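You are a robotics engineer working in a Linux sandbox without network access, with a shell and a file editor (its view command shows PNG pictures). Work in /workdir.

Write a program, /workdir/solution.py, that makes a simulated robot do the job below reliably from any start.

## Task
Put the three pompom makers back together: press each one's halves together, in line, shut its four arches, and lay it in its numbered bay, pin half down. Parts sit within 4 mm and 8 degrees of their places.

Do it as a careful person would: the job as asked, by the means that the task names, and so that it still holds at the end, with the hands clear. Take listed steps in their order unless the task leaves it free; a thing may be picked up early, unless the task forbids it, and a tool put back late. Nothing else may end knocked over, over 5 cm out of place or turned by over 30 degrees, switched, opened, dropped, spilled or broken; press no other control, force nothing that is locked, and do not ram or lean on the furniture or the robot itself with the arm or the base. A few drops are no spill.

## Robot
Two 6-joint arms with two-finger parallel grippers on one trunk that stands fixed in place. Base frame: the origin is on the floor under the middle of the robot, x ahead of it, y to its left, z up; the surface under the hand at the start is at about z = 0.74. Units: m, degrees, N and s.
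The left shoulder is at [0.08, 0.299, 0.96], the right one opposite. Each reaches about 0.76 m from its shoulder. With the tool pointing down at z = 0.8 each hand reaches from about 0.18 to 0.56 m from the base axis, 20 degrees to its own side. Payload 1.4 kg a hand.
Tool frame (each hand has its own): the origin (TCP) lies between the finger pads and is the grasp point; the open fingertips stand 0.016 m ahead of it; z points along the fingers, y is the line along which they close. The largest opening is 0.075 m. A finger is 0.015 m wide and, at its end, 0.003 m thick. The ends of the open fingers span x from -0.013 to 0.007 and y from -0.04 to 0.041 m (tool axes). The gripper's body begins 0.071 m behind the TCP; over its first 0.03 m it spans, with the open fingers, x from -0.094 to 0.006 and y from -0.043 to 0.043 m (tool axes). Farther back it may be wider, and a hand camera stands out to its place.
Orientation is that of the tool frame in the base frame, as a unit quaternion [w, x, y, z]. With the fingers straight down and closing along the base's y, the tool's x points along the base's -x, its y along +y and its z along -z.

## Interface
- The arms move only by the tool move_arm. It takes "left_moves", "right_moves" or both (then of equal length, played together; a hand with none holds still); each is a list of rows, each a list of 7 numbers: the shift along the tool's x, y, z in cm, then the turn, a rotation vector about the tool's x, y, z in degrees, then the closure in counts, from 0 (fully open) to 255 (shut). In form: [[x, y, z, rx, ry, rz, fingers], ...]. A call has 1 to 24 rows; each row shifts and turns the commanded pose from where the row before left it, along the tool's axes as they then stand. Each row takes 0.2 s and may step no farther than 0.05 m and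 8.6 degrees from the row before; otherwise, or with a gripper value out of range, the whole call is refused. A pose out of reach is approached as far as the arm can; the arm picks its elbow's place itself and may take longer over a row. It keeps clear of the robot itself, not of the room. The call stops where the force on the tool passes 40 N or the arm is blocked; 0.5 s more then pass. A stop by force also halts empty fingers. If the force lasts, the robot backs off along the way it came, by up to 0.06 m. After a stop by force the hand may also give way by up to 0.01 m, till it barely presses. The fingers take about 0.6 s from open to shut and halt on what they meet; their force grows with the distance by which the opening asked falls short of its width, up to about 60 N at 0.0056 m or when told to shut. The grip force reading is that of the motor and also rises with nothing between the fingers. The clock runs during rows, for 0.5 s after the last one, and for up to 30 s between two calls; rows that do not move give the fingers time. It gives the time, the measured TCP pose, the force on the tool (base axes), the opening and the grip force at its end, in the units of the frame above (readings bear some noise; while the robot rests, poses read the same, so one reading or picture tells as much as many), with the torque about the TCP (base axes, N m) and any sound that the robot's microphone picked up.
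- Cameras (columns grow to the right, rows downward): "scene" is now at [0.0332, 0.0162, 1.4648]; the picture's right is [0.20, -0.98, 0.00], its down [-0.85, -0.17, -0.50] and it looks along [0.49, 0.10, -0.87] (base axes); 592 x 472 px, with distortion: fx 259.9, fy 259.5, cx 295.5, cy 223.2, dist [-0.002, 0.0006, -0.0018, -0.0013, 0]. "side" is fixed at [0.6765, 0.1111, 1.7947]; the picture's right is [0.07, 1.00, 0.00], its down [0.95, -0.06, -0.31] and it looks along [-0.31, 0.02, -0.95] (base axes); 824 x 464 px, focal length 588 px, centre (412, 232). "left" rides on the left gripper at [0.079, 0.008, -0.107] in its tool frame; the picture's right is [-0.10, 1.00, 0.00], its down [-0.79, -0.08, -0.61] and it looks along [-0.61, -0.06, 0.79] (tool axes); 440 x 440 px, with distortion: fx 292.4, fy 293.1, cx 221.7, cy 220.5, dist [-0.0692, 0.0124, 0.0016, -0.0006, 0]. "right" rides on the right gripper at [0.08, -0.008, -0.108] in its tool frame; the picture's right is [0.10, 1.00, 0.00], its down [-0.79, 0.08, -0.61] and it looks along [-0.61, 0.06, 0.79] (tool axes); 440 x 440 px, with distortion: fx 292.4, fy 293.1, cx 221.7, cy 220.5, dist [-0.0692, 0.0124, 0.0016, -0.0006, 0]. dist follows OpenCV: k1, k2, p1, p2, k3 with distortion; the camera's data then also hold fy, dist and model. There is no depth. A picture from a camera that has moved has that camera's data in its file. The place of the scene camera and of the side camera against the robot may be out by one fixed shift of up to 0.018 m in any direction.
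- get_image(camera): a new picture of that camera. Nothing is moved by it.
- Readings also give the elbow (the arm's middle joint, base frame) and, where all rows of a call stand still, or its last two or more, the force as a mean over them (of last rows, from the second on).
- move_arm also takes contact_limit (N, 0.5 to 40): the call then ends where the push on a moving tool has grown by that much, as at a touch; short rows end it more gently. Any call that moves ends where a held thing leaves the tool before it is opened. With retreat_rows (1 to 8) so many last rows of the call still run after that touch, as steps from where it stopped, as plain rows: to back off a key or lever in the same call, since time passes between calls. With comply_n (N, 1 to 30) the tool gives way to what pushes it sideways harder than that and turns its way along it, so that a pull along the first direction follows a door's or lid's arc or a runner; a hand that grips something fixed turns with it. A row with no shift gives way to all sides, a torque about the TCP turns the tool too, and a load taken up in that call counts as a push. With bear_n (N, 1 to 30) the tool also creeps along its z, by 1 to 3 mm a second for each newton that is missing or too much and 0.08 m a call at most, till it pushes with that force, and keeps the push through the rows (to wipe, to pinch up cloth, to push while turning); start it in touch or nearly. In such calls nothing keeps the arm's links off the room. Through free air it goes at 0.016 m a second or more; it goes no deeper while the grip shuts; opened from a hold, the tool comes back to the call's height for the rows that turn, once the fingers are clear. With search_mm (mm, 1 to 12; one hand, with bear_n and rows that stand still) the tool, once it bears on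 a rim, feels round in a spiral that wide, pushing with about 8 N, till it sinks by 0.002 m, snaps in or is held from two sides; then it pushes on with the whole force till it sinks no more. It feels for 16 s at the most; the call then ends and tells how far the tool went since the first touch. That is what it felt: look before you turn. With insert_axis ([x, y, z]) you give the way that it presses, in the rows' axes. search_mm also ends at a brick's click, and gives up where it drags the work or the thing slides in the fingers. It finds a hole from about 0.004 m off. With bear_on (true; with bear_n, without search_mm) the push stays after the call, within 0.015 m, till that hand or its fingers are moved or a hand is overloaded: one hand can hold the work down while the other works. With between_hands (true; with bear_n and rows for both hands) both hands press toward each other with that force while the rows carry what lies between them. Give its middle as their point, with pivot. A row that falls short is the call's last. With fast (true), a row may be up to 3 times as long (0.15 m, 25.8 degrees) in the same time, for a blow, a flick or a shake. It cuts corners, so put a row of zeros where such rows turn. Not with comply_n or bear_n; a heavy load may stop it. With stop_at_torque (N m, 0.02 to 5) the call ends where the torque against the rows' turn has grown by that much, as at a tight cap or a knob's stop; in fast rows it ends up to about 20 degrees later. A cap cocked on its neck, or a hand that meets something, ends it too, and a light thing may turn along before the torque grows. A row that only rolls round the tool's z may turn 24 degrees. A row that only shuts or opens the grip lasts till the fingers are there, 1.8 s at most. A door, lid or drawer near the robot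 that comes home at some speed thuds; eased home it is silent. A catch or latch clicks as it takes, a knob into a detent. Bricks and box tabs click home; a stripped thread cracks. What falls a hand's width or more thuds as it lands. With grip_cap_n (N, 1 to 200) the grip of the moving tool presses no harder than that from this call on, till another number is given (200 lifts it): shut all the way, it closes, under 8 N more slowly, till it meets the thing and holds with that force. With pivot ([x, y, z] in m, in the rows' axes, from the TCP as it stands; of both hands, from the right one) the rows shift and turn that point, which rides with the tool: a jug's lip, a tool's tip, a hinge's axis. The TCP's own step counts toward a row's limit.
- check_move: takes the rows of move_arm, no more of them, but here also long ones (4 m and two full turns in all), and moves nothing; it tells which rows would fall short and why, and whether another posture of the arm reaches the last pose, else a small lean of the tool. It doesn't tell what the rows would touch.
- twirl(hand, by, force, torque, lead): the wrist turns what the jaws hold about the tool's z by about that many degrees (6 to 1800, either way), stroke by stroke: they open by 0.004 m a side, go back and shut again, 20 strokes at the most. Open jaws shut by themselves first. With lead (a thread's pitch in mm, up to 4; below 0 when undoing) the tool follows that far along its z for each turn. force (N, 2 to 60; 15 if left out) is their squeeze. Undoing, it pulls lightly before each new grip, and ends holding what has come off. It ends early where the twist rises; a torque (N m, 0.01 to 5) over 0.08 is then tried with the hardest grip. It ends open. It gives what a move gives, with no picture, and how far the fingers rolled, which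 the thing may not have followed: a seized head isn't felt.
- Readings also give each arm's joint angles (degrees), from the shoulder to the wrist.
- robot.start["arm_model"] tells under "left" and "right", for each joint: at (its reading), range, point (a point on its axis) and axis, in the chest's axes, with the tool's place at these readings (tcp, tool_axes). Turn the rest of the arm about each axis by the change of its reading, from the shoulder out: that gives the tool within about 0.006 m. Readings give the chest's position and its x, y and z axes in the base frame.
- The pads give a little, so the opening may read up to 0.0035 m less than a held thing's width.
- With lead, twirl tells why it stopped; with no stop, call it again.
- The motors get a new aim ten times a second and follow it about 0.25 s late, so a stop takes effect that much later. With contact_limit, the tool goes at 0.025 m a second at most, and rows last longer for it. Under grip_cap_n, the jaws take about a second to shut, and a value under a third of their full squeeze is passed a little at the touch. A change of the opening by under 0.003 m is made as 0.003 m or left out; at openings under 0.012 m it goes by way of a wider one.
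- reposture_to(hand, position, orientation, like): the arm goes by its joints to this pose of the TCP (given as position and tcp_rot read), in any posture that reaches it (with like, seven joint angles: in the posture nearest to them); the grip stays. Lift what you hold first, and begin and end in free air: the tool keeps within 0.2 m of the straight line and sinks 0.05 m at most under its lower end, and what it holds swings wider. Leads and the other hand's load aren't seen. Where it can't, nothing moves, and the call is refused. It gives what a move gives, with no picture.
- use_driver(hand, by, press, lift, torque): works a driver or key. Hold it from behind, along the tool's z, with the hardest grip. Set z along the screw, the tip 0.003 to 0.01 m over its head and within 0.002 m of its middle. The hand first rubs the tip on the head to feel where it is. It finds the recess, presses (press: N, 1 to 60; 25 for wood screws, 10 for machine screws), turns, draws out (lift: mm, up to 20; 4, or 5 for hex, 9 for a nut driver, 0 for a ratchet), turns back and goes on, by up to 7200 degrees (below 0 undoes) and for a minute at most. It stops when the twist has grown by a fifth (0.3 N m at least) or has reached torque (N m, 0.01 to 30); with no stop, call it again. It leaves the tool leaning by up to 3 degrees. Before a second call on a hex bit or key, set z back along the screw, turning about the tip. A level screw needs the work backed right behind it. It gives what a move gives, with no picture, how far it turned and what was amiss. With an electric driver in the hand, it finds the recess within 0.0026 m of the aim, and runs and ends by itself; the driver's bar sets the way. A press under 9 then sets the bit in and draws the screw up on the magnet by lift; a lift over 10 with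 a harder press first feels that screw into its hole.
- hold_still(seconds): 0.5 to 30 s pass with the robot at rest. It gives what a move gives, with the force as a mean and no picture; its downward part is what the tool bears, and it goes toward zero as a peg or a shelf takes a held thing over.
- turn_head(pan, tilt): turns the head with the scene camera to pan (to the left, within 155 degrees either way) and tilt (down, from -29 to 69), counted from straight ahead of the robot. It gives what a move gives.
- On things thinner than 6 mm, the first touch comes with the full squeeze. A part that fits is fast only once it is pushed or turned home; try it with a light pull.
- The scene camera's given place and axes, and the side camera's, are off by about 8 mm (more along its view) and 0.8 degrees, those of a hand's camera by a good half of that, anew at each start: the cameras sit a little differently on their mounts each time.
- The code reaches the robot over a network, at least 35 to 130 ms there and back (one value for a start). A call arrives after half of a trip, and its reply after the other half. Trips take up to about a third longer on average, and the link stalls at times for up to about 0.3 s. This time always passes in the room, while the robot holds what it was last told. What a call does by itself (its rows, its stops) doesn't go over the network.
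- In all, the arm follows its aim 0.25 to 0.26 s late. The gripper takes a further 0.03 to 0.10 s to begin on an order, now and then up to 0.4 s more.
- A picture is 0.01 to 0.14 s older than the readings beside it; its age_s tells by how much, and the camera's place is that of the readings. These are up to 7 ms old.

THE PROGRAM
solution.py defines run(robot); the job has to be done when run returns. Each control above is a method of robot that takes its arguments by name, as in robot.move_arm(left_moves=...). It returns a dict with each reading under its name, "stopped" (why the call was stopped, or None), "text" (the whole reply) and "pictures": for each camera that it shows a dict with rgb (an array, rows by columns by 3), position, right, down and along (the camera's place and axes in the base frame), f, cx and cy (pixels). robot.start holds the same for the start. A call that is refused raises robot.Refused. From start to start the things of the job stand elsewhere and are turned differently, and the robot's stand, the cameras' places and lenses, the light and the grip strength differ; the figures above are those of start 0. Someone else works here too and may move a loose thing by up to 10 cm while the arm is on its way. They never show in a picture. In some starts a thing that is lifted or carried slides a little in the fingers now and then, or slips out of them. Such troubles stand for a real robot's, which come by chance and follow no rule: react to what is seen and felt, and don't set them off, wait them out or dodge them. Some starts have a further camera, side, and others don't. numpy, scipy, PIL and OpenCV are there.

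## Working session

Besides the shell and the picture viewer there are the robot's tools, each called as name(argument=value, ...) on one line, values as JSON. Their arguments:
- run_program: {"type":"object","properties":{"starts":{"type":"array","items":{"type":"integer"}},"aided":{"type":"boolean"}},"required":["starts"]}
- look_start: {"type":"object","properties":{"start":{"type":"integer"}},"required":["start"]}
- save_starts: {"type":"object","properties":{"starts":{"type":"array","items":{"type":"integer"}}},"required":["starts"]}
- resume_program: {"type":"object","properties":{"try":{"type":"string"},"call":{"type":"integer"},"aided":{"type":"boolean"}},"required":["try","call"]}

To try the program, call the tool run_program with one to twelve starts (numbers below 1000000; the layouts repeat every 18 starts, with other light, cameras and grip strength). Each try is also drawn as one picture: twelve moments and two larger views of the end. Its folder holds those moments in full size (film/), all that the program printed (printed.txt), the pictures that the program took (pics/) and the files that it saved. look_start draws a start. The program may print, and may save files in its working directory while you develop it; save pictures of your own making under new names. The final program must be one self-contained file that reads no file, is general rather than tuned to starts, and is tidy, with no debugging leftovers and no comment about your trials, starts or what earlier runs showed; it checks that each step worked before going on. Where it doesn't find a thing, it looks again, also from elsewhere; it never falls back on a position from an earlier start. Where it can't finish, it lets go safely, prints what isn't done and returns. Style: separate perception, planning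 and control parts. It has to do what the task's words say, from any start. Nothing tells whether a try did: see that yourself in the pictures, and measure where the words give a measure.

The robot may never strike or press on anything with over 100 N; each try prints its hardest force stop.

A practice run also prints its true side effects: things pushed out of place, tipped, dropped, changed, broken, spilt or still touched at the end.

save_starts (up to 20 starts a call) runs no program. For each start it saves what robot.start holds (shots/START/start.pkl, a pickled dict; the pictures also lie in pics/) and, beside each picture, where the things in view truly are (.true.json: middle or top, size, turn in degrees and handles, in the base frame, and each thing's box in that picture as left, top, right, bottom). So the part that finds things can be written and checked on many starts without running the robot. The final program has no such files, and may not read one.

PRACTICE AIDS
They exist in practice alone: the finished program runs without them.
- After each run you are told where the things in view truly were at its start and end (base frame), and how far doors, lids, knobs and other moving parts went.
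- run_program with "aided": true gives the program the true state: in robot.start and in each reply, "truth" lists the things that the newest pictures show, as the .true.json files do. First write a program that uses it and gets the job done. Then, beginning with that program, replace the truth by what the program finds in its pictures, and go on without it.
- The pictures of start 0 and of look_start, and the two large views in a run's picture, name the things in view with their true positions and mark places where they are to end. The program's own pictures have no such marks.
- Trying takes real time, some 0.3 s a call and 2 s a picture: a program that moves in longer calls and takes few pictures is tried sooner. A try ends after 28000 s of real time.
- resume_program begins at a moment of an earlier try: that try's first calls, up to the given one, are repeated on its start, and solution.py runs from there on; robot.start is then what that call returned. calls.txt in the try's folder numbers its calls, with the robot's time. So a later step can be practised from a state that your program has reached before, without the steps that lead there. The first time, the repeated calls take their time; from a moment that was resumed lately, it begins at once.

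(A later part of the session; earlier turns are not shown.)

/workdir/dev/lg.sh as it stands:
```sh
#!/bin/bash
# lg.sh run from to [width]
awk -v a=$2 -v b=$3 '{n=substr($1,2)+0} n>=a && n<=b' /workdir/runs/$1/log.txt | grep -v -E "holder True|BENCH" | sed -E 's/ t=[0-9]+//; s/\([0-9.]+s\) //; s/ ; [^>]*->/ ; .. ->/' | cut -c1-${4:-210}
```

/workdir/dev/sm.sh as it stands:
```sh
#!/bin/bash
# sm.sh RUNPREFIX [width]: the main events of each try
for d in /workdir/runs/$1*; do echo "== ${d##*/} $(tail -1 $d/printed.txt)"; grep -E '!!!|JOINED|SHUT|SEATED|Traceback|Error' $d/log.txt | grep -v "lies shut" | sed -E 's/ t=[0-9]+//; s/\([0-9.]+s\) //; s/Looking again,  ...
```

run_program(starts=[120,116,110,113,112,105], aided=true)

```text
start 120: the program ran to its end; ended at 964 s after 534 calls; force stops 0; side effects: none; picture: runs/025_start120/film.png
truly, at the start (base frame, m): pin half middle [0.465, 0.092, 0.762], turned -120.0 degrees; pin half middle [0.559, 0.473, 0.76], turned 35.0 degrees; pin half middle [0.481, 0.273, 0.762], turned -120.0 degrees; socket half middle [0.486, -0.415, 0.757], turned 22.0 degrees; socket half middle [0.464, -0.343, 0.757], turned -179.0 degrees; socket half middle [0.611, -0.244, 0.757], turned 19.0 degrees; white second upper arch middle [0.436, -0.437, 0.754], turned to 171.0 degrees (shut 0.0, open 180.0); teal first upper arch middle [0.399, -0.345, 0.754], turned to 168.0 degrees (shut 0.0, open 180.0); white first upper arch middle [0.538, -0.395, 0.754], turned to 166.0 degrees (shut 0.0, open 180.0); teal second lower arch middle [0.506, 0.434, 0.765], turned to 169.0 degrees (shut 0.0, open 180.0); teal second upper arch middle [0.529, -0.339, 0.754], turned to 170.0 degrees (shut 0.0, open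 180.0); blue second lower arch middle [0.516, 0.34, 0.761], turned to 170.0 degrees (shut 0.0, open 180.0); blue second upper arch middle [0.54, -0.27, 0.754], turned to 169.0 degrees (shut 0.0, open 180.0); pompom kit box middle [0.444, -0.759, 0.758], turned 3.0 degrees; blue first lower arch middle [0.444, 0.207, 0.761], turned to 168.0 degrees (shut 0.0, open 180.0); teal first lower arch middle [0.611, 0.511, 0.751], turned to 170.0 degrees (shut 0.0, open 180.0)
truly, at the end (base frame, m): pin half middle [0.641, 0.093, 0.77], turned 0.0 degrees; pin half middle [0.639, 0.031, 0.77], turned -2.0 degrees; pin half middle [0.641, -0.044, 0.77], turned -1.0 degrees; socket half middle [0.641, 0.093, 0.782], turned -179.0 degrees; socket half middle [0.639, 0.031, 0.782], turned 178.0 degrees; socket half middle [0.641, -0.044, 0.782], turned 179.0 degrees; pompom kit box middle [0.444, -0.759, 0.758], turned 3.0 degrees
truly, parts that move: white second upper arch turns from 0 (shut) to 180 (open) degrees: 171 at the start, -0 to 171 on the way, 0 at the end; teal first upper arch turns from 0 (shut) to 180 (open) degrees: 168 at the start, -0 to 168.8 on the way, 0 at the end; white first upper arch turns from 0 (shut) to 180 (open) degrees: 166 at the start, -0 to 167.2 on the way, 0 at the end; teal second lower arch turns from 0 (shut) to 180 (open) degrees: 169 at the start, -0 to 169 on the way, 0 at the end; teal second upper arch turns from 0 (shut) to 180 (open) degrees: 170 at the start, -0 to 170 on the way, 0 at the end; blue second lower arch turns from 0 (shut) to 180 (open) degrees: 170 at the start, -0 to 170 on the way, -0 at the end; blue second upper arch turns from 0 (shut) to 180 (open) degrees: 169 at the start, -0 to 169 on the way, 0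 at the end; blue first lower arch turns from 0 (shut) to 180 (open) degrees: 168 at the start, -0 to 168 on the way, -0 at the end
#534 The 38 mm maker lies shut in its bay.
#534 The 48 mm maker lies shut in its bay.
#534 The 58 mm maker lies shut in its bay.
cpu 169 s, 534 calls, 871 s real, clock 964

start 116: the program ran to its end; ended at 961 s after 508 calls; force stops 0; side effects: none; picture: runs/025_start116/film.png
truly, at the start (base frame, m): pin half middle [0.581, 0.292, 0.762], turned -13.0 degrees; pin half middle [0.599, 0.182, 0.762], turned 168.0 degrees; pin half middle [0.517, 0.076, 0.762], turned -166.0 degrees; socket half middle [0.522, -0.569, 0.757], turned -60.0 degrees; socket half middle [0.482, -0.224, 0.757], turned 107.0 degrees; socket half middle [0.565, -0.469, 0.757], turned -28.0 degrees; blue first lower arch middle [0.444, 0.056, 0.761], turned to 168.0 degrees (shut 0.0, open 180.0); teal first lower arch middle [0.535, 0.194, 0.76], turned to 170.0 degrees (shut 0.0, open 180.0); white second lower arch middle [0.527, 0.305, 0.76], turned to 168.0 degrees (shut 0.0, open 180.0); blue second lower arch middle [0.59, 0.097, 0.761], turned to 170.0 degrees (shut 0.0, open 180.0); blue second upper arch middle [0.497, -0.435, 0.754], turned to 169.0 degrees (shut 0.0, open 180.0); white second upper arch middle [0.493, -0.522, 0.754], turned to 171.0 degrees (shut 0.0, open 180.0); teal first upper arch middle [0.462, -0.162, 0.754], turned to 168.0 degrees (shut 0.0, open 180.0); teal second upper arch middle [0.503, -0.286, 0.754], turned to 170.0 degrees (shut 0.0, open 180.0); work board middle [0.536, -0.13, 0.744], turned -90.0 degrees; teal second lower arch middle [0.663, 0.17, 0.76], turned to 169.0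 degrees (shut 0.0, open 180.0)
truly, at the end (base frame, m): pin half middle [0.642, -0.058, 0.77], turned 1.0 degrees; pin half middle [0.64, -0.122, 0.77], turned 179.0 degrees; pin half middle [0.64, -0.197, 0.77], turned 178.0 degrees; socket half middle [0.642, -0.058, 0.782], turned 2.0 degrees; socket half middle [0.64, -0.122, 0.782], turned 180.0 degrees; socket half middle [0.64, -0.197, 0.782], turned -1.0 degrees
truly, parts that move: blue first lower arch turns from 0 (shut) to 180 (open) degrees: 168 at the start, -0 to 168 on the way, 0 at the end; teal first lower arch turns from 0 (shut) to 180 (open) degrees: 170 at the start, -0 to 170 on the way, 0 at the end; white second lower arch turns from 0 (shut) to 180 (open) degrees: 168 at the start, -0 to 168 on the way, 0 at the end; blue second lower arch turns from 0 (shut) to 180 (open) degrees: 170 at the start, -0 to 170 on the way, 0 at the end; blue second upper arch turns from 0 (shut) to 180 (open) degrees: 169 at the start, -0 to 171.4 on the way, 0 at the end; white second upper arch turns from 0 (shut) to 180 (open) degrees: 171 at the start, -0 to 177.8 on the way, 0 at the end; teal first upper arch turns from 0 (shut) to 180 (open) degrees: 168 at the start, -0 to 169 on the way, 0 at the end; teal second upper arch turns from 0 (shut) to 180 (open) degrees: 170 at the start, -0 to 170 on the way, 0 at the end
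#52 Looking again, because the 48 mm socket half is not where it was.
#508 The 38 mm maker lies shut in its bay.
#508 The 48 mm maker lies shut in its bay.
#508 The 58 mm maker lies shut in its bay.
cpu 165 s, 508 calls, 829 s real, clock 961

start 110: the program ran to its end; ended at 1131 s after 592 calls; force stops 0; side effects: none; picture: runs/025_start110/film.png
truly, at the start (base frame, m): pin half middle [0.37, 0.116, 0.762], turned 16.0 degrees; pin half middle [0.409, 0.299, 0.762], turned 18.0 degrees; pin half middle [0.39, 0.206, 0.762], turned 174.0 degrees; socket half middle [0.38, -0.526, 0.755], turned 125.0 degrees; socket half middle [0.302, -0.108, 0.757], turned -121.0 degrees; socket half middle [0.339, -0.368, 0.757], turned 8.0 degrees; white second lower arch middle [0.317, 0.101, 0.76], turned to 168.0 degrees (shut 0.0, open 180.0); teal first upper arch middle [0.269, -0.165, 0.754], turned to 168.0 degrees (shut 0.0, open 180.0); blue first lower arch middle [0.314, 0.213, 0.761], turned to 168.0 degrees (shut 0.0, open 180.0); teal second upper arch middle [0.334, -0.051, 0.754], turned to 170.0 degrees (shut 0.0, open 180.0); white first lower arch middle [0.422, 0.133, 0.76], turned to 172.0 degrees (shut 0.0, open 180.0); work board middle [0.386, -0.08, 0.744], turned -90.0 degrees; teal second lower arch middle [0.347, 0.277, 0.76], turned to 169.0 degrees (shut 0.0, open 180.0); maker holder middle [0.48, -0.083, 0.759], turned -90.0 degrees; blue second lower arch middle [0.466, 0.201, 0.761], turned to 170.0 degrees (shut 0.0, open 180.0); teal first lower arch middle [0.47, 0.321, 0.76], turned to 170.0 degrees (shut 0.0, open 180.0)
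truly, at the end (base frame, m): pin half middle [0.49, -0.009, 0.77], turned 0.0 degrees; pin half middle [0.491, -0.072, 0.77], turned -2.0 degrees; pin half middle [0.487, -0.147, 0.77], turned -1.0 degrees; socket half middle [0.49, -0.009, 0.782], turned 180.0 degrees; socket half middle [0.491, -0.072, 0.782], turned 179.0 degrees; socket half middle [0.487, -0.147, 0.782], turned 179.0 degrees; blue second upper arch middle [0.49, -0.157, 0.778], turned to 0.0 degrees (shut 0.0, open 180.0); blue first upper arch middle [0.484, -0.138, 0.778], turned to 0.0 degrees (shut 0.0, open 180.0); pompom kit box middle [0.294, -0.859, 0.758], turned 3.0 degrees; blue second lower arch middle [0.484, -0.138, 0.769], turned to 0.0 degrees (shut 0.0, open 180.0)
truly, parts that move: white second lower arch turns from 0 (shut) to 180 (open) degrees: 168 at the start, -0 to 168 on the way, 0 at the end; teal first upper arch turns from 0 (shut) to 180 (open) degrees: 168 at the start, 0 to 178.3 on the way, 0 at the end; blue first lower arch turns from 0 (shut) to 180 (open) degrees: 168 at the start, -0 to 168 on the way, 0 at the end; teal second upper arch turns from 0 (shut) to 180 (open) degrees: 170 at the start, -0 to 170.1 on the way, 0 at the end; white first lower arch turns from 0 (shut) to 180 (open) degrees: 172 at the start, -0 to 172 on the way, 0 at the end; teal second lower arch turns from 0 (shut) to 180 (open) degrees: 169 at the start, -0 to 169 on the way, 0 at the end; blue second lower arch turns from 0 (shut) to 180 (open) degrees: 170 at the start, -0 to 170.1 on the way, 0 at the end; teal first lower arch turns from 0 (shut) to 180 (open) degrees: 170 at the start, -0 to 170 on the way, 0 at the end
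#44 Looking again, because the 38 mm pin half is not where it was.
#206 Looking again, because the 38 mm maker is not in the fingers as it should be.
#592 The 38 mm maker lies shut in its bay.
#592 The 48 mm maker lies shut in its bay.
#592 The 58 mm maker lies shut in its bay.
cpu 206 s, 592 calls, 963 s real, clock 1131

start 113: the program ran to its end; ended at 1000 s after 528 calls; force stops 0; side effects: none; picture: runs/025_start113/film.png
truly, at the start (base frame, m): pin half middle [0.283, 0.133, 0.762], turned 125.0 degrees; pin half middle [0.38, 0.453, 0.762], turned 154.0 degrees; pin half middle [0.416, 0.329, 0.762], turned -16.0 degrees; socket half middle [0.444, -0.372, 0.757], turned 157.0 degrees; socket half middle [0.405, -0.15, 0.757], turned -10.0 degrees; socket half middle [0.34, -0.259, 0.757], turned 177.0 degrees; white first upper arch middle [0.394, -0.35, 0.754], turned to 166.0 degrees (shut 0.0, open 180.0); white first lower arch middle [0.25, 0.177, 0.76], turned to 172.0 degrees (shut 0.0, open 180.0); blue first upper arch middle [0.264, -0.258, 0.754], turned to 170.0 degrees (shut 0.0, open 180.0); white second lower arch middle [0.315, 0.088, 0.76], turned to 168.0 degrees (shut 0.0, open 180.0); blue second upper arch middle [0.416, -0.261, 0.754], turned to 169.0 degrees (shut 0.0, open 180.0); white second upper arch middle [0.495, -0.392, 0.754], turned to 171.0 degrees (shut 0.0, open 180.0); blue second lower arch middle [0.342, 0.347, 0.761], turned to 170.0 degrees (shut 0.0, open 180.0); work board middle [0.386, 0.02, 0.744], turned -90.0 degrees; blue first lower arch middle [0.489, 0.31, 0.761], turned to 168.0 degrees (shut 0.0, open 180.0); maker holder middle [0.48, 0.017, 0.759], turned -90.0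 degrees
truly, at the end (base frame, m): pin half middle [0.49, 0.09, 0.77], turned -179.0 degrees; pin half middle [0.491, 0.026, 0.77], turned 179.0 degrees; pin half middle [0.488, -0.047, 0.77], turned 0.0 degrees; socket half middle [0.49, 0.09, 0.782], turned -180.0 degrees; socket half middle [0.491, 0.026, 0.782], turned 0.0 degrees; socket half middle [0.488, -0.047, 0.782], turned 180.0 degrees; pompom kit box middle [0.294, -0.759, 0.758], turned 3.0 degrees
truly, parts that move: white first upper arch turns from 0 (shut) to 180 (open) degrees: 166 at the start, -0 to 176.5 on the way, 0 at the end; white first lower arch turns from 0 (shut) to 180 (open) degrees: 172 at the start, -0 to 172 on the way, 0 at the end; blue first upper arch turns from 0 (shut) to 180 (open) degrees: 170 at the start, -0 to 178 on the way, 0 at the end; white second lower arch turns from 0 (shut) to 180 (open) degrees: 168 at the start, -0 to 168 on the way, 0 at the end; blue second upper arch turns from 0 (shut) to 180 (open) degrees: 169 at the start, -0 to 169 on the way, 0 at the end; white second upper arch turns from 0 (shut) to 180 (open) degrees: 171 at the start, -0 to 171 on the way, 0 at the end; blue second lower arch turns from 0 (shut) to 180 (open) degrees: 170 at the start, -0 to 170 on the way, -0 at the end; blue first lower arch turns from 0 (shut) to 180 (open) degrees: 168 at the start, -0 to 168 on the way, 0 at the end
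#156 Looking again, because the 38 mm maker is not in the fingers as it should be.
#528 The 38 mm maker lies shut in its bay.
#528 The 48 mm maker lies shut in its bay.
#528 The 58 mm maker lies shut in its bay.
cpu 169 s, 528 calls, 845 s real, clock 1000

start 112: the program ran to its end; ended at 1109 s after 554 calls; force stops 0; side effects: none; picture: runs/025_start112/film.png
truly, at the start (base frame, m): pin half middle [0.334, 0.143, 0.762], turned -43.0 degrees; pin half middle [0.415, 0.343, 0.762], turned 136.0 degrees; pin half middle [0.351, 0.241, 0.762], turned 126.0 degrees; socket half middle [0.39, -0.426, 0.757], turned 7.0 degrees; socket half middle [0.333, -0.047, 0.757], turned 69.0 degrees; socket half middle [0.427, -0.31, 0.757], turned -158.0 degrees; white second upper arch middle [0.336, -0.433, 0.754], turned to 171.0 degrees (shut 0.0, open 180.0); blue first upper arch middle [0.358, -0.341, 0.754], turned to 170.0 degrees (shut 0.0, open 180.0); white second lower arch middle [0.294, 0.181, 0.76], turned to 168.0 degrees (shut 0.0, open 180.0); white first lower arch middle [0.376, 0.107, 0.76], turned to 172.0 degrees (shut 0.0, open 180.0); blue second lower arch middle [0.398, 0.182, 0.761], turned to 170.0 degrees (shut 0.0, open 180.0); white first upper arch middle [0.445, -0.42, 0.754], turned to 166.0 degrees (shut 0.0, open 180.0); blue first lower arch middle [0.305, 0.301, 0.761], turned to 168.0 degrees (shut 0.0, open 180.0); teal first upper arch middle [0.356, 0.015, 0.754], turned to 168.0 degrees (shut 0.0, open 180.0); teal second lower arch middle [0.463, 0.299, 0.76], turned to 169.0 degrees (shut 0.0, open 180.0); blue second upper arch middle [0.496, -0.279, 0.754], turned to 169.0 degrees (shut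 0.0, open 180.0)
truly, at the end (base frame, m): pin half middle [0.541, -0.01, 0.77], turned 0.0 degrees; pin half middle [0.54, -0.071, 0.77], turned 179.0 degrees; pin half middle [0.538, -0.147, 0.77], turned 0.0 degrees; socket half middle [0.541, -0.01, 0.782], turned 0.0 degrees; socket half middle [0.54, -0.071, 0.782], turned 180.0 degrees; socket half middle [0.538, -0.147, 0.782], turned 180.0 degrees
truly, parts that move: white second upper arch turns from 0 (shut) to 180 (open) degrees: 171 at the start, -0 to 180 on the way, 0 at the end; blue first upper arch turns from 0 (shut) to 180 (open) degrees: 170 at the start, -0 to 170 on the way, 0 at the end; white second lower arch turns from 0 (shut) to 180 (open) degrees: 168 at the start, -0 to 168 on the way, 0 at the end; white first lower arch turns from 0 (shut) to 180 (open) degrees: 172 at the start, -0 to 172 on the way, 0 at the end; blue second lower arch turns from 0 (shut) to 180 (open) degrees: 170 at the start, -0 to 170 on the way, 0 at the end; white first upper arch turns from 0 (shut) to 180 (open) degrees: 166 at the start, -0 to 166 on the way, 0 at the end; blue first lower arch turns from 0 (shut) to 180 (open) degrees: 168 at the start, -0 to 168 on the way, 0 at the end; teal first upper arch turns from 0 (shut) to 180 (open) degrees: 168 at the start, -0 to 170.4 on the way, 0 at the end
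#24 Looking again, because the 48 mm socket half is not where it was.
#403 Looking again, because the 48 mm socket half is not over the 48 mm pin half.
#554 The 38 mm maker lies shut in its bay.
#554 The 48 mm maker lies shut in its bay.
#554 The 58 mm maker lies shut in its bay.
cpu 207 s, 554 calls, 935 s real, clock 1109

start 105: the program ran to its end; ended at 1087 s after 569 calls; force stops 0; side effects: none; picture: runs/025_start105/film.png
truly, at the start (base frame, m): pin half middle [0.484, 0.021, 0.762], turned 95.0 degrees; pin half middle [0.557, 0.393, 0.762], turned 154.0 degrees; pin half middle [0.504, 0.277, 0.762], turned -162.0 degrees; socket half middle [0.54, -0.458, 0.757], turned 162.0 degrees; socket half middle [0.49, -0.221, 0.757], turned 16.0 degrees; socket half middle [0.521, -0.288, 0.757], turned 4.0 degrees; white first lower arch middle [0.478, 0.076, 0.76], turned to 172.0 degrees (shut 0.0, open 180.0); blue first lower arch middle [0.433, 0.251, 0.761], turned to 168.0 degrees (shut 0.0, open 180.0); white first upper arch middle [0.488, -0.44, 0.754], turned to 166.0 degrees (shut 0.0, open 180.0); white second lower arch middle [0.488, -0.034, 0.76], turned to 168.0 degrees (shut 0.0, open 180.0); blue second upper arch middle [0.446, -0.296, 0.754], turned to 169.0 degrees (shut 0.0, open 180.0); teal second upper arch middle [0.428, -0.241, 0.754], turned to 170.0 degrees (shut 0.0, open 180.0); work board middle [0.536, -0.03, 0.744], turned -90.0 degrees; blue second lower arch middle [0.575, 0.304, 0.761], turned to 170.0 degrees (shut 0.0, open 180.0); white second upper arch middle [0.593, -0.474, 0.754], turned to 171.0 degrees (shut 0.0, open 180.0); maker holder middle [0.63, -0.033, 0.759], turned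 -90.0 degrees
truly, at the end (base frame, m): pin half middle [0.642, 0.041, 0.77], turned -179.0 degrees; pin half middle [0.64, -0.022, 0.77], turned 178.0 degrees; pin half middle [0.64, -0.096, 0.77], turned 180.0 degrees; socket half middle [0.642, 0.041, 0.782], turned -179.0 degrees; socket half middle [0.64, -0.022, 0.782], turned -1.0 degrees; socket half middle [0.64, -0.096, 0.782], turned 0.0 degrees; pompom kit box middle [0.444, -0.809, 0.758], turned 3.0 degrees
truly, parts that move: white first lower arch turns from 0 (shut) to 180 (open) degrees: 172 at the start, -0 to 172 on the way, 0 at the end; blue first lower arch turns from 0 (shut) to 180 (open) degrees: 168 at the start, -0 to 168 on the way, 0 at the end; white first upper arch turns from 0 (shut) to 180 (open) degrees: 166 at the start, 0 to 167.3 on the way, 0 at the end; white second lower arch turns from 0 (shut) to 180 (open) degrees: 168 at the start, -0 to 168 on the way, 0 at the end; blue second upper arch turns from 0 (shut) to 180 (open) degrees: 169 at the start, 0 to 170.4 on the way, 0 at the end; teal second upper arch turns from 0 (shut) to 180 (open) degrees: 170 at the start, 0 to 170.9 on the way, 0 at the end; blue second lower arch turns from 0 (shut) to 180 (open) degrees: 170 at the start, -0 to 170.1 on the way, 0 at the end; white second upper arch turns from 0 (shut) to 180 (open) degrees: 171 at the start, -0 to 171 on the way, 0 at the end
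#173 Looking again, because the 38 mm maker is not in the fingers as it should be.
#569 The 38 mm maker lies shut in its bay.
#569 The 48 mm maker lies shut in its bay.
#569 The 58 mm maker lies shut in its bay.
cpu 184 s, 569 calls, 920 s real, clock 1087
```

```bash
cd /workdir; cp -r src tmp/src_025; dev/sm.sh 025; for x in "116 48 52" "110 40 44" "110 195 206" "113 146 156" "112 20 24" "112 392 403" "105 163 173"; do set -- $x; echo "-- $1"; dev/lg.sh 025_start$1 $2 $3 190 | grep -E "locate|load|over|ROUTE"; done
```

```text
== 025_start105 cpu 184 s, 569 calls, 920 s real, clock 1087
#173 SEATED 38 FAILED None bay [-182. -64.33 24. ] -53 tt0 [0, 0, 0, 0] [0. 0. 1. 0.]
#173 !!! the 38 mm maker is not in the fingers as it should be.
#231 SEATED 38 bay [ 3. -0.33 1. ] 1 tt0 [0, 0, 0, 0] [0. 0. 1. 0.]
#390 SEATED 48 bay [1. 1. 1.] -2 tt0 [0, 0, 0, 0] [0. 0. 1. 1.]
#551 SEATED 58 bay [1. 1. 1.] 0 tt0 [0, 0, 0, 0] [0. 0. 1. 0.]
== 025_start110 cpu 206 s, 592 calls, 963 s real, clock 1131
#44 !!! the 38 mm pin half is not where it was.
#206 SEATED 38 FAILED None bay [-152. 118. 28.] -56 tt0 [0, 0, 0, 0] [0. 0. 1. 0.]
#206 !!! the 38 mm maker is not in the fingers as it should be.
#274 SEATED 38 bay [1. 0. 1.] 0 tt0 [0, 0, 0, 0] [0. 0. 1. 0.]
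#436 SEATED 48 bay [2. 1. 1.] -2 tt0 [0, 0, 0, 0] [-0. 0. 1. 1.]
#574 SEATED 58 bay [-2. -0.33 1. ] -1 tt0 [0, 0, 0, 0] [0. 0. 1. 0.]
== 025_start112 cpu 207 s, 554 calls, 935 s real, clock 1109
#24 !!! the 48 mm socket half is not where it was.
#209 SEATED 38 bay [ 2. -1. 1.] 0 tt0 [0, 0, 0, 0] [0. 0. 1. 0.]
#348 SEATED 58 bay [-1. 0.33 1. ] 0 tt0 [0, 0, 0, 0] [0. 0. 1. 0.]
#403 JOINED 48 FAILED [-0.67 -1. 14. 0. ]
#403 !!! the 48 mm socket half is not over the 48 mm pin half.
#535 SEATED 48 bay [1. 2.33 1. ] -1 tt0 [0, 0, 0, 0] [ 0. -0.33 1. 1. ]
== 025_start113 cpu 169 s, 528 calls, 845 s real, clock 1000
#156 SEATED 38 FAILED None bay [-163. -35.67 29. ] -70 tt0 [0, 0, 0, 0] [-0.33 0. 1. 0. ]
#156 !!! the 38 mm maker is not in the fingers as it should be.
#211 SEATED 38 bay [ 1. -0.67 1. ] 1 tt0 [0, 0, 0, 0] [ 0. -0.33 1. -1. ]
#370 SEATED 48 bay [ 2. -0.67 1. ] -1 tt0 [0, 0, 0, 0] [ 0. -0.33 1. 1. ]
#510 SEATED 58 bay [-1. 0.33 1. ] 0 tt0 [0, 0, 0, 0] [-0. -0.33 1. 0. ]
== 025_start116 cpu 165 s, 508 calls, 829 s real, clock 961
#52 JOINED 48 FAILED [ 67. -198.67 -16. 16. ]
#52 !!! the 48 mm socket half is not where it was.
#175 SEATED 48 bay [1. 1. 1.] -1 tt0 [0, 0, 0, 0] [0. 0. 1. 1.]
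#319 SEATED 38 bay [3. 1. 1.] 1 tt0 [0, 0, 0, 0] [0. 0. 1. 1.]
#490 SEATED 58 bay [1. 0. 1.] -2 tt0 [0, 0, 0, 0] [ 0. -0.33 1. 1. ]
== 025_start120 cpu 169 s, 534 calls, 871 s real, clock 964
#196 SEATED 38 bay [ 2. -1. 1.] 0 tt0 [0, 0, 0, 0] [0. 0.33 1. 1. ]
#363 SEATED 48 bay [0. 1. 1.] -2 tt0 [0, 0, 0, 0] [0. 0. 1. 0.]
#516 SEATED 58 bay [2. 0. 1.] -1 tt0 [0, 0, 0, 0] [0. 0. 1. 0.]
-- 116
#50  locate r s48 0.86[-0.9 7.9 1.7 | 1.7 -2.7 1.6] -> (477.0,-226.8,0.5 yaw 106.4 tilt 1.3) [168. 170.] lm2 chi 1.5/0.5 err [-5.01 -2.79  0.49] -1 tt0
#52  locate r s48 FAILED 0.41[-11.0 -0.9 -7.5 | 13.5 8.2 2.8] ; .. -> (477.0,-226.8,0.5 yaw 106.4 tilt 1.3) [168. 170.] -- err [ 3.32 67.88  0.49] -2 tt0
-- 110
#40  locate l p58 0.91[0.3 -0.3 0.1 | 0.3 0.5 0.2] -> (490.8,228.9,15.8 yaw -179.6 tilt 0.1) [168. 170.] lm1 chi 0.4/0.0 err [ 3.83  2.92 -0.24] -1 tt0
#40 ROUTE p38 left cost 0.2 pitch 0 head -20 True (374.7,115.2,14.2 yaw 15.1 tilt 0.2) -> (339.0,105.0,16.0 yaw -70.0 tilt 0.0)
#42  locate l p38 0.97[-0.5 1.7 0.7 | 0.4 -0.4 -0.2] -> (372.1,116.3,15.4 yaw 15.2 tilt 0.5) [172. 168.] lm2 chi 1.0/0.3 err [ 2.15  0.3  -0.59] -1 tt0
#44  locate l p38 FAILED 0.74[-6.9 27.9 5.9 | -4.1 -0.5 1.0] ; .. -> (372.1,116.3,15.4 yaw 15.2 tilt 0.5) [172. 168.] -- err [-10.52 -50.04  -0.59] -1 tt0
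-- 110
#206  load l m38 FAILED 0.62[1.5 -0.4 0.1 | 0.2 1.2 5.2] ; 0.43[8.3 -12.7 -7.9 | -8.3 4.1 -2.5] ; 0.43[6.2 -8.8 -5.6 | -10.1 8.7 -3.7] gap 38.2 err [3.58 0.2  0.88] -7 tt0
-- 113
#156  load l m38 FAILED 0.39[1.9 -6.3 -1.3 | -4.9 8.6 -3.2] ; 0.57[0.3 -4.3 -0.0 | -2.8 -0.2 -3.7] ; 0.57[0.3 -4.3 -0.0 | -2.8 -0.2 -3.7] gap 38.2 err [-16.41   7.83  -0.47] 4 tt0
-- 112
#22  locate r s48 0.86[1.3 3.1 4.4 | -0.2 -0.5 0.2] -> (350.1,-42.1,0.5 yaw 69.4 tilt 1.0) [168. 170.] lm2 chi 1.1/0.3 err [17.07  4.86  0.55] 0 tt0
#24  locate r s48 FAILED 0.30[-6.8 23.7 -19.3 | -3.8 -3.6 4.0] ; .. -> (350.1,-42.1,0.5 yaw 69.4 tilt 1.0) [168. 170.] -- err [47.07 51.86  0.55] -1 tt0
-- 112
#395  load r s48 0.74[-0.4 -0.7 -0.3 | 0.5 1.5 -0.3] ; 0.74[-0.4 -0.7 -0.3 | 0.6 1.5 -0.3] gap 34.0 err [17.67  0.95  0.19] -0 tt0
#397  locate r p48 0.89[-0.3 -0.2 -0.3 | -0.2 -0.8 -0.1] 0.75[0.0 -0.1 0.1 | -0.2 -0.3 -0.1] -> (379.6,3.4,16.2 yaw 110.1 tilt 0.8) [169. 169.] lm2 chi 1.2/0.1 err [15.93  3.41  0.18] 0 tt0
#399  over [[0.84, 0.74], [0.83, 0.74]] rel [-2.4 0.9 15.9 | 0.1 -0.2 0.0] true [-2.67  0.   17.    0.  ]
#403  over FAILED [[0.73, 0.61], [0.73, 0.61]] rel [0.3 0.2 12.6 | 0.1 -1.2 -0.1] true [-0.67 -1.   14.    0.  ]
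#403 !!! Looking again, because the 48 mm socket half is not over the 48 mm pin half.
-- 105
#173  load l m38 FAILED 0.59[0.9 -0.8 0.3 | -0.5 -0.2 3.4] ; 0.38[0.8 -3.0 1.5 | -5.0 -3.6 5.4] ; 0.34[-2.1 5.4 7.7 | -9.0 -1.4 -0.9] gap 38.0 err [-6.24  2.35  0.37] -5 tt0
```

View /workdir/runs/025_start120/film.png

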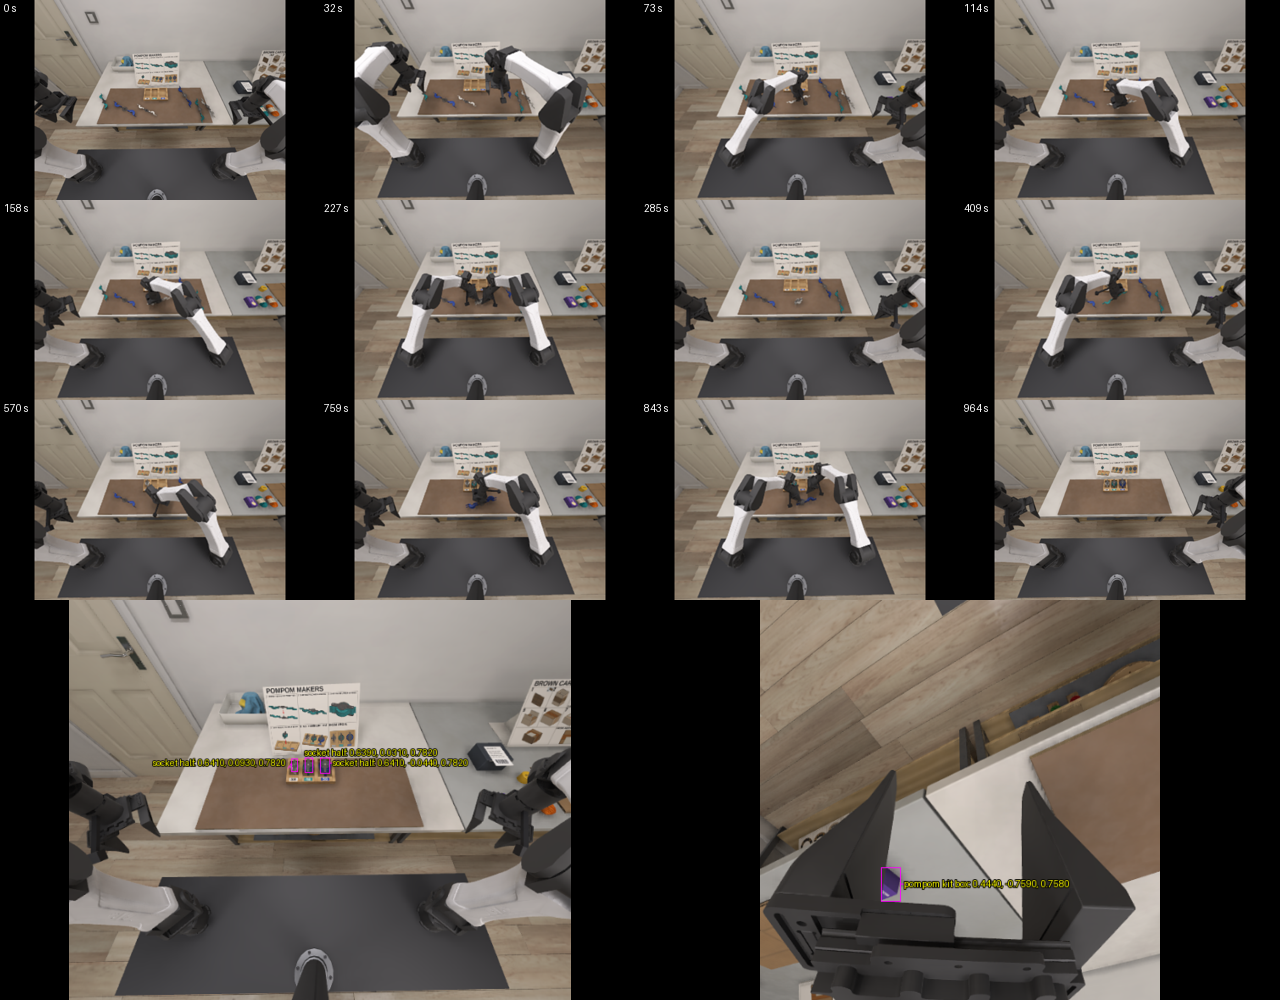

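```bash
cd /workdir; cat dev/mont.py | head -20; python - <<'EOF'
import cv2,numpy as np
ims=[cv2.imread(f'/workdir/runs/025_start{s}/o{n:03d}.jpg') for s,n in ((110,206),(113,156),(105,173),(112,403))]
ims=[cv2.resize(im[230:730,190:690],(520,520)) for im in ims]
cv2.imwrite('/workdir/tmp/m.jpg',np.vstack([np.hstack(ims[:2]),np.hstack(ims[2:])]))
EOF
```

```text
import cv2, sys, numpy as np, glob, os
def mont(files,out,cols=3,s=1.5,box=None,flip=False):
    ims=[]
    for f in files:
        im=cv2.imread(f) if isinstance(f,str) else f
        if box: im=im[box[1]:box[3],box[0]:box[2]]
        if flip: im=im[::-1,::-1]
        im=cv2.resize(im,None,fx=s,fy=s,interpolation=cv2.INTER_CUBIC)
        if isinstance(f,str): cv2.putText(im,os.path.basename(f)[:-4],(5,18),0,0.6,(0,255,255),1)
        ims.append(im)
    h=max(i.shape[0] for i in ims); w=max(i.shape[1] for i in ims)
    ims=[np.pad(i,((0,h-i.shape[0]),(0,w-i.shape[1]),(0,0))) for i in ims]
    while len(ims)%cols: ims.append(np.zeros_like(ims[0]))
    cv2.imwrite(out,np.vstack([np.hstack(ims[i:i+cols]) for i in range(0,len(ims),cols)]))
if __name__=='__main__':
    import argparse
    ap=argparse.ArgumentParser(); ap.add_argument('files',nargs='+'); ap.add_argument('-o',default='tmp/m.png'); ap.add_argument('-c',type=int,default=3); ap.add_argument('-s',type=float,default=1.5); ap.add_argument('-b'); ap.add_argument('-f',action='store_true')
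    a=ap.parse_args()
    mont(a.files,a.o,a.c,a.s,list(map(int,a.b.split(','))) if a.b else None,a.f)
```

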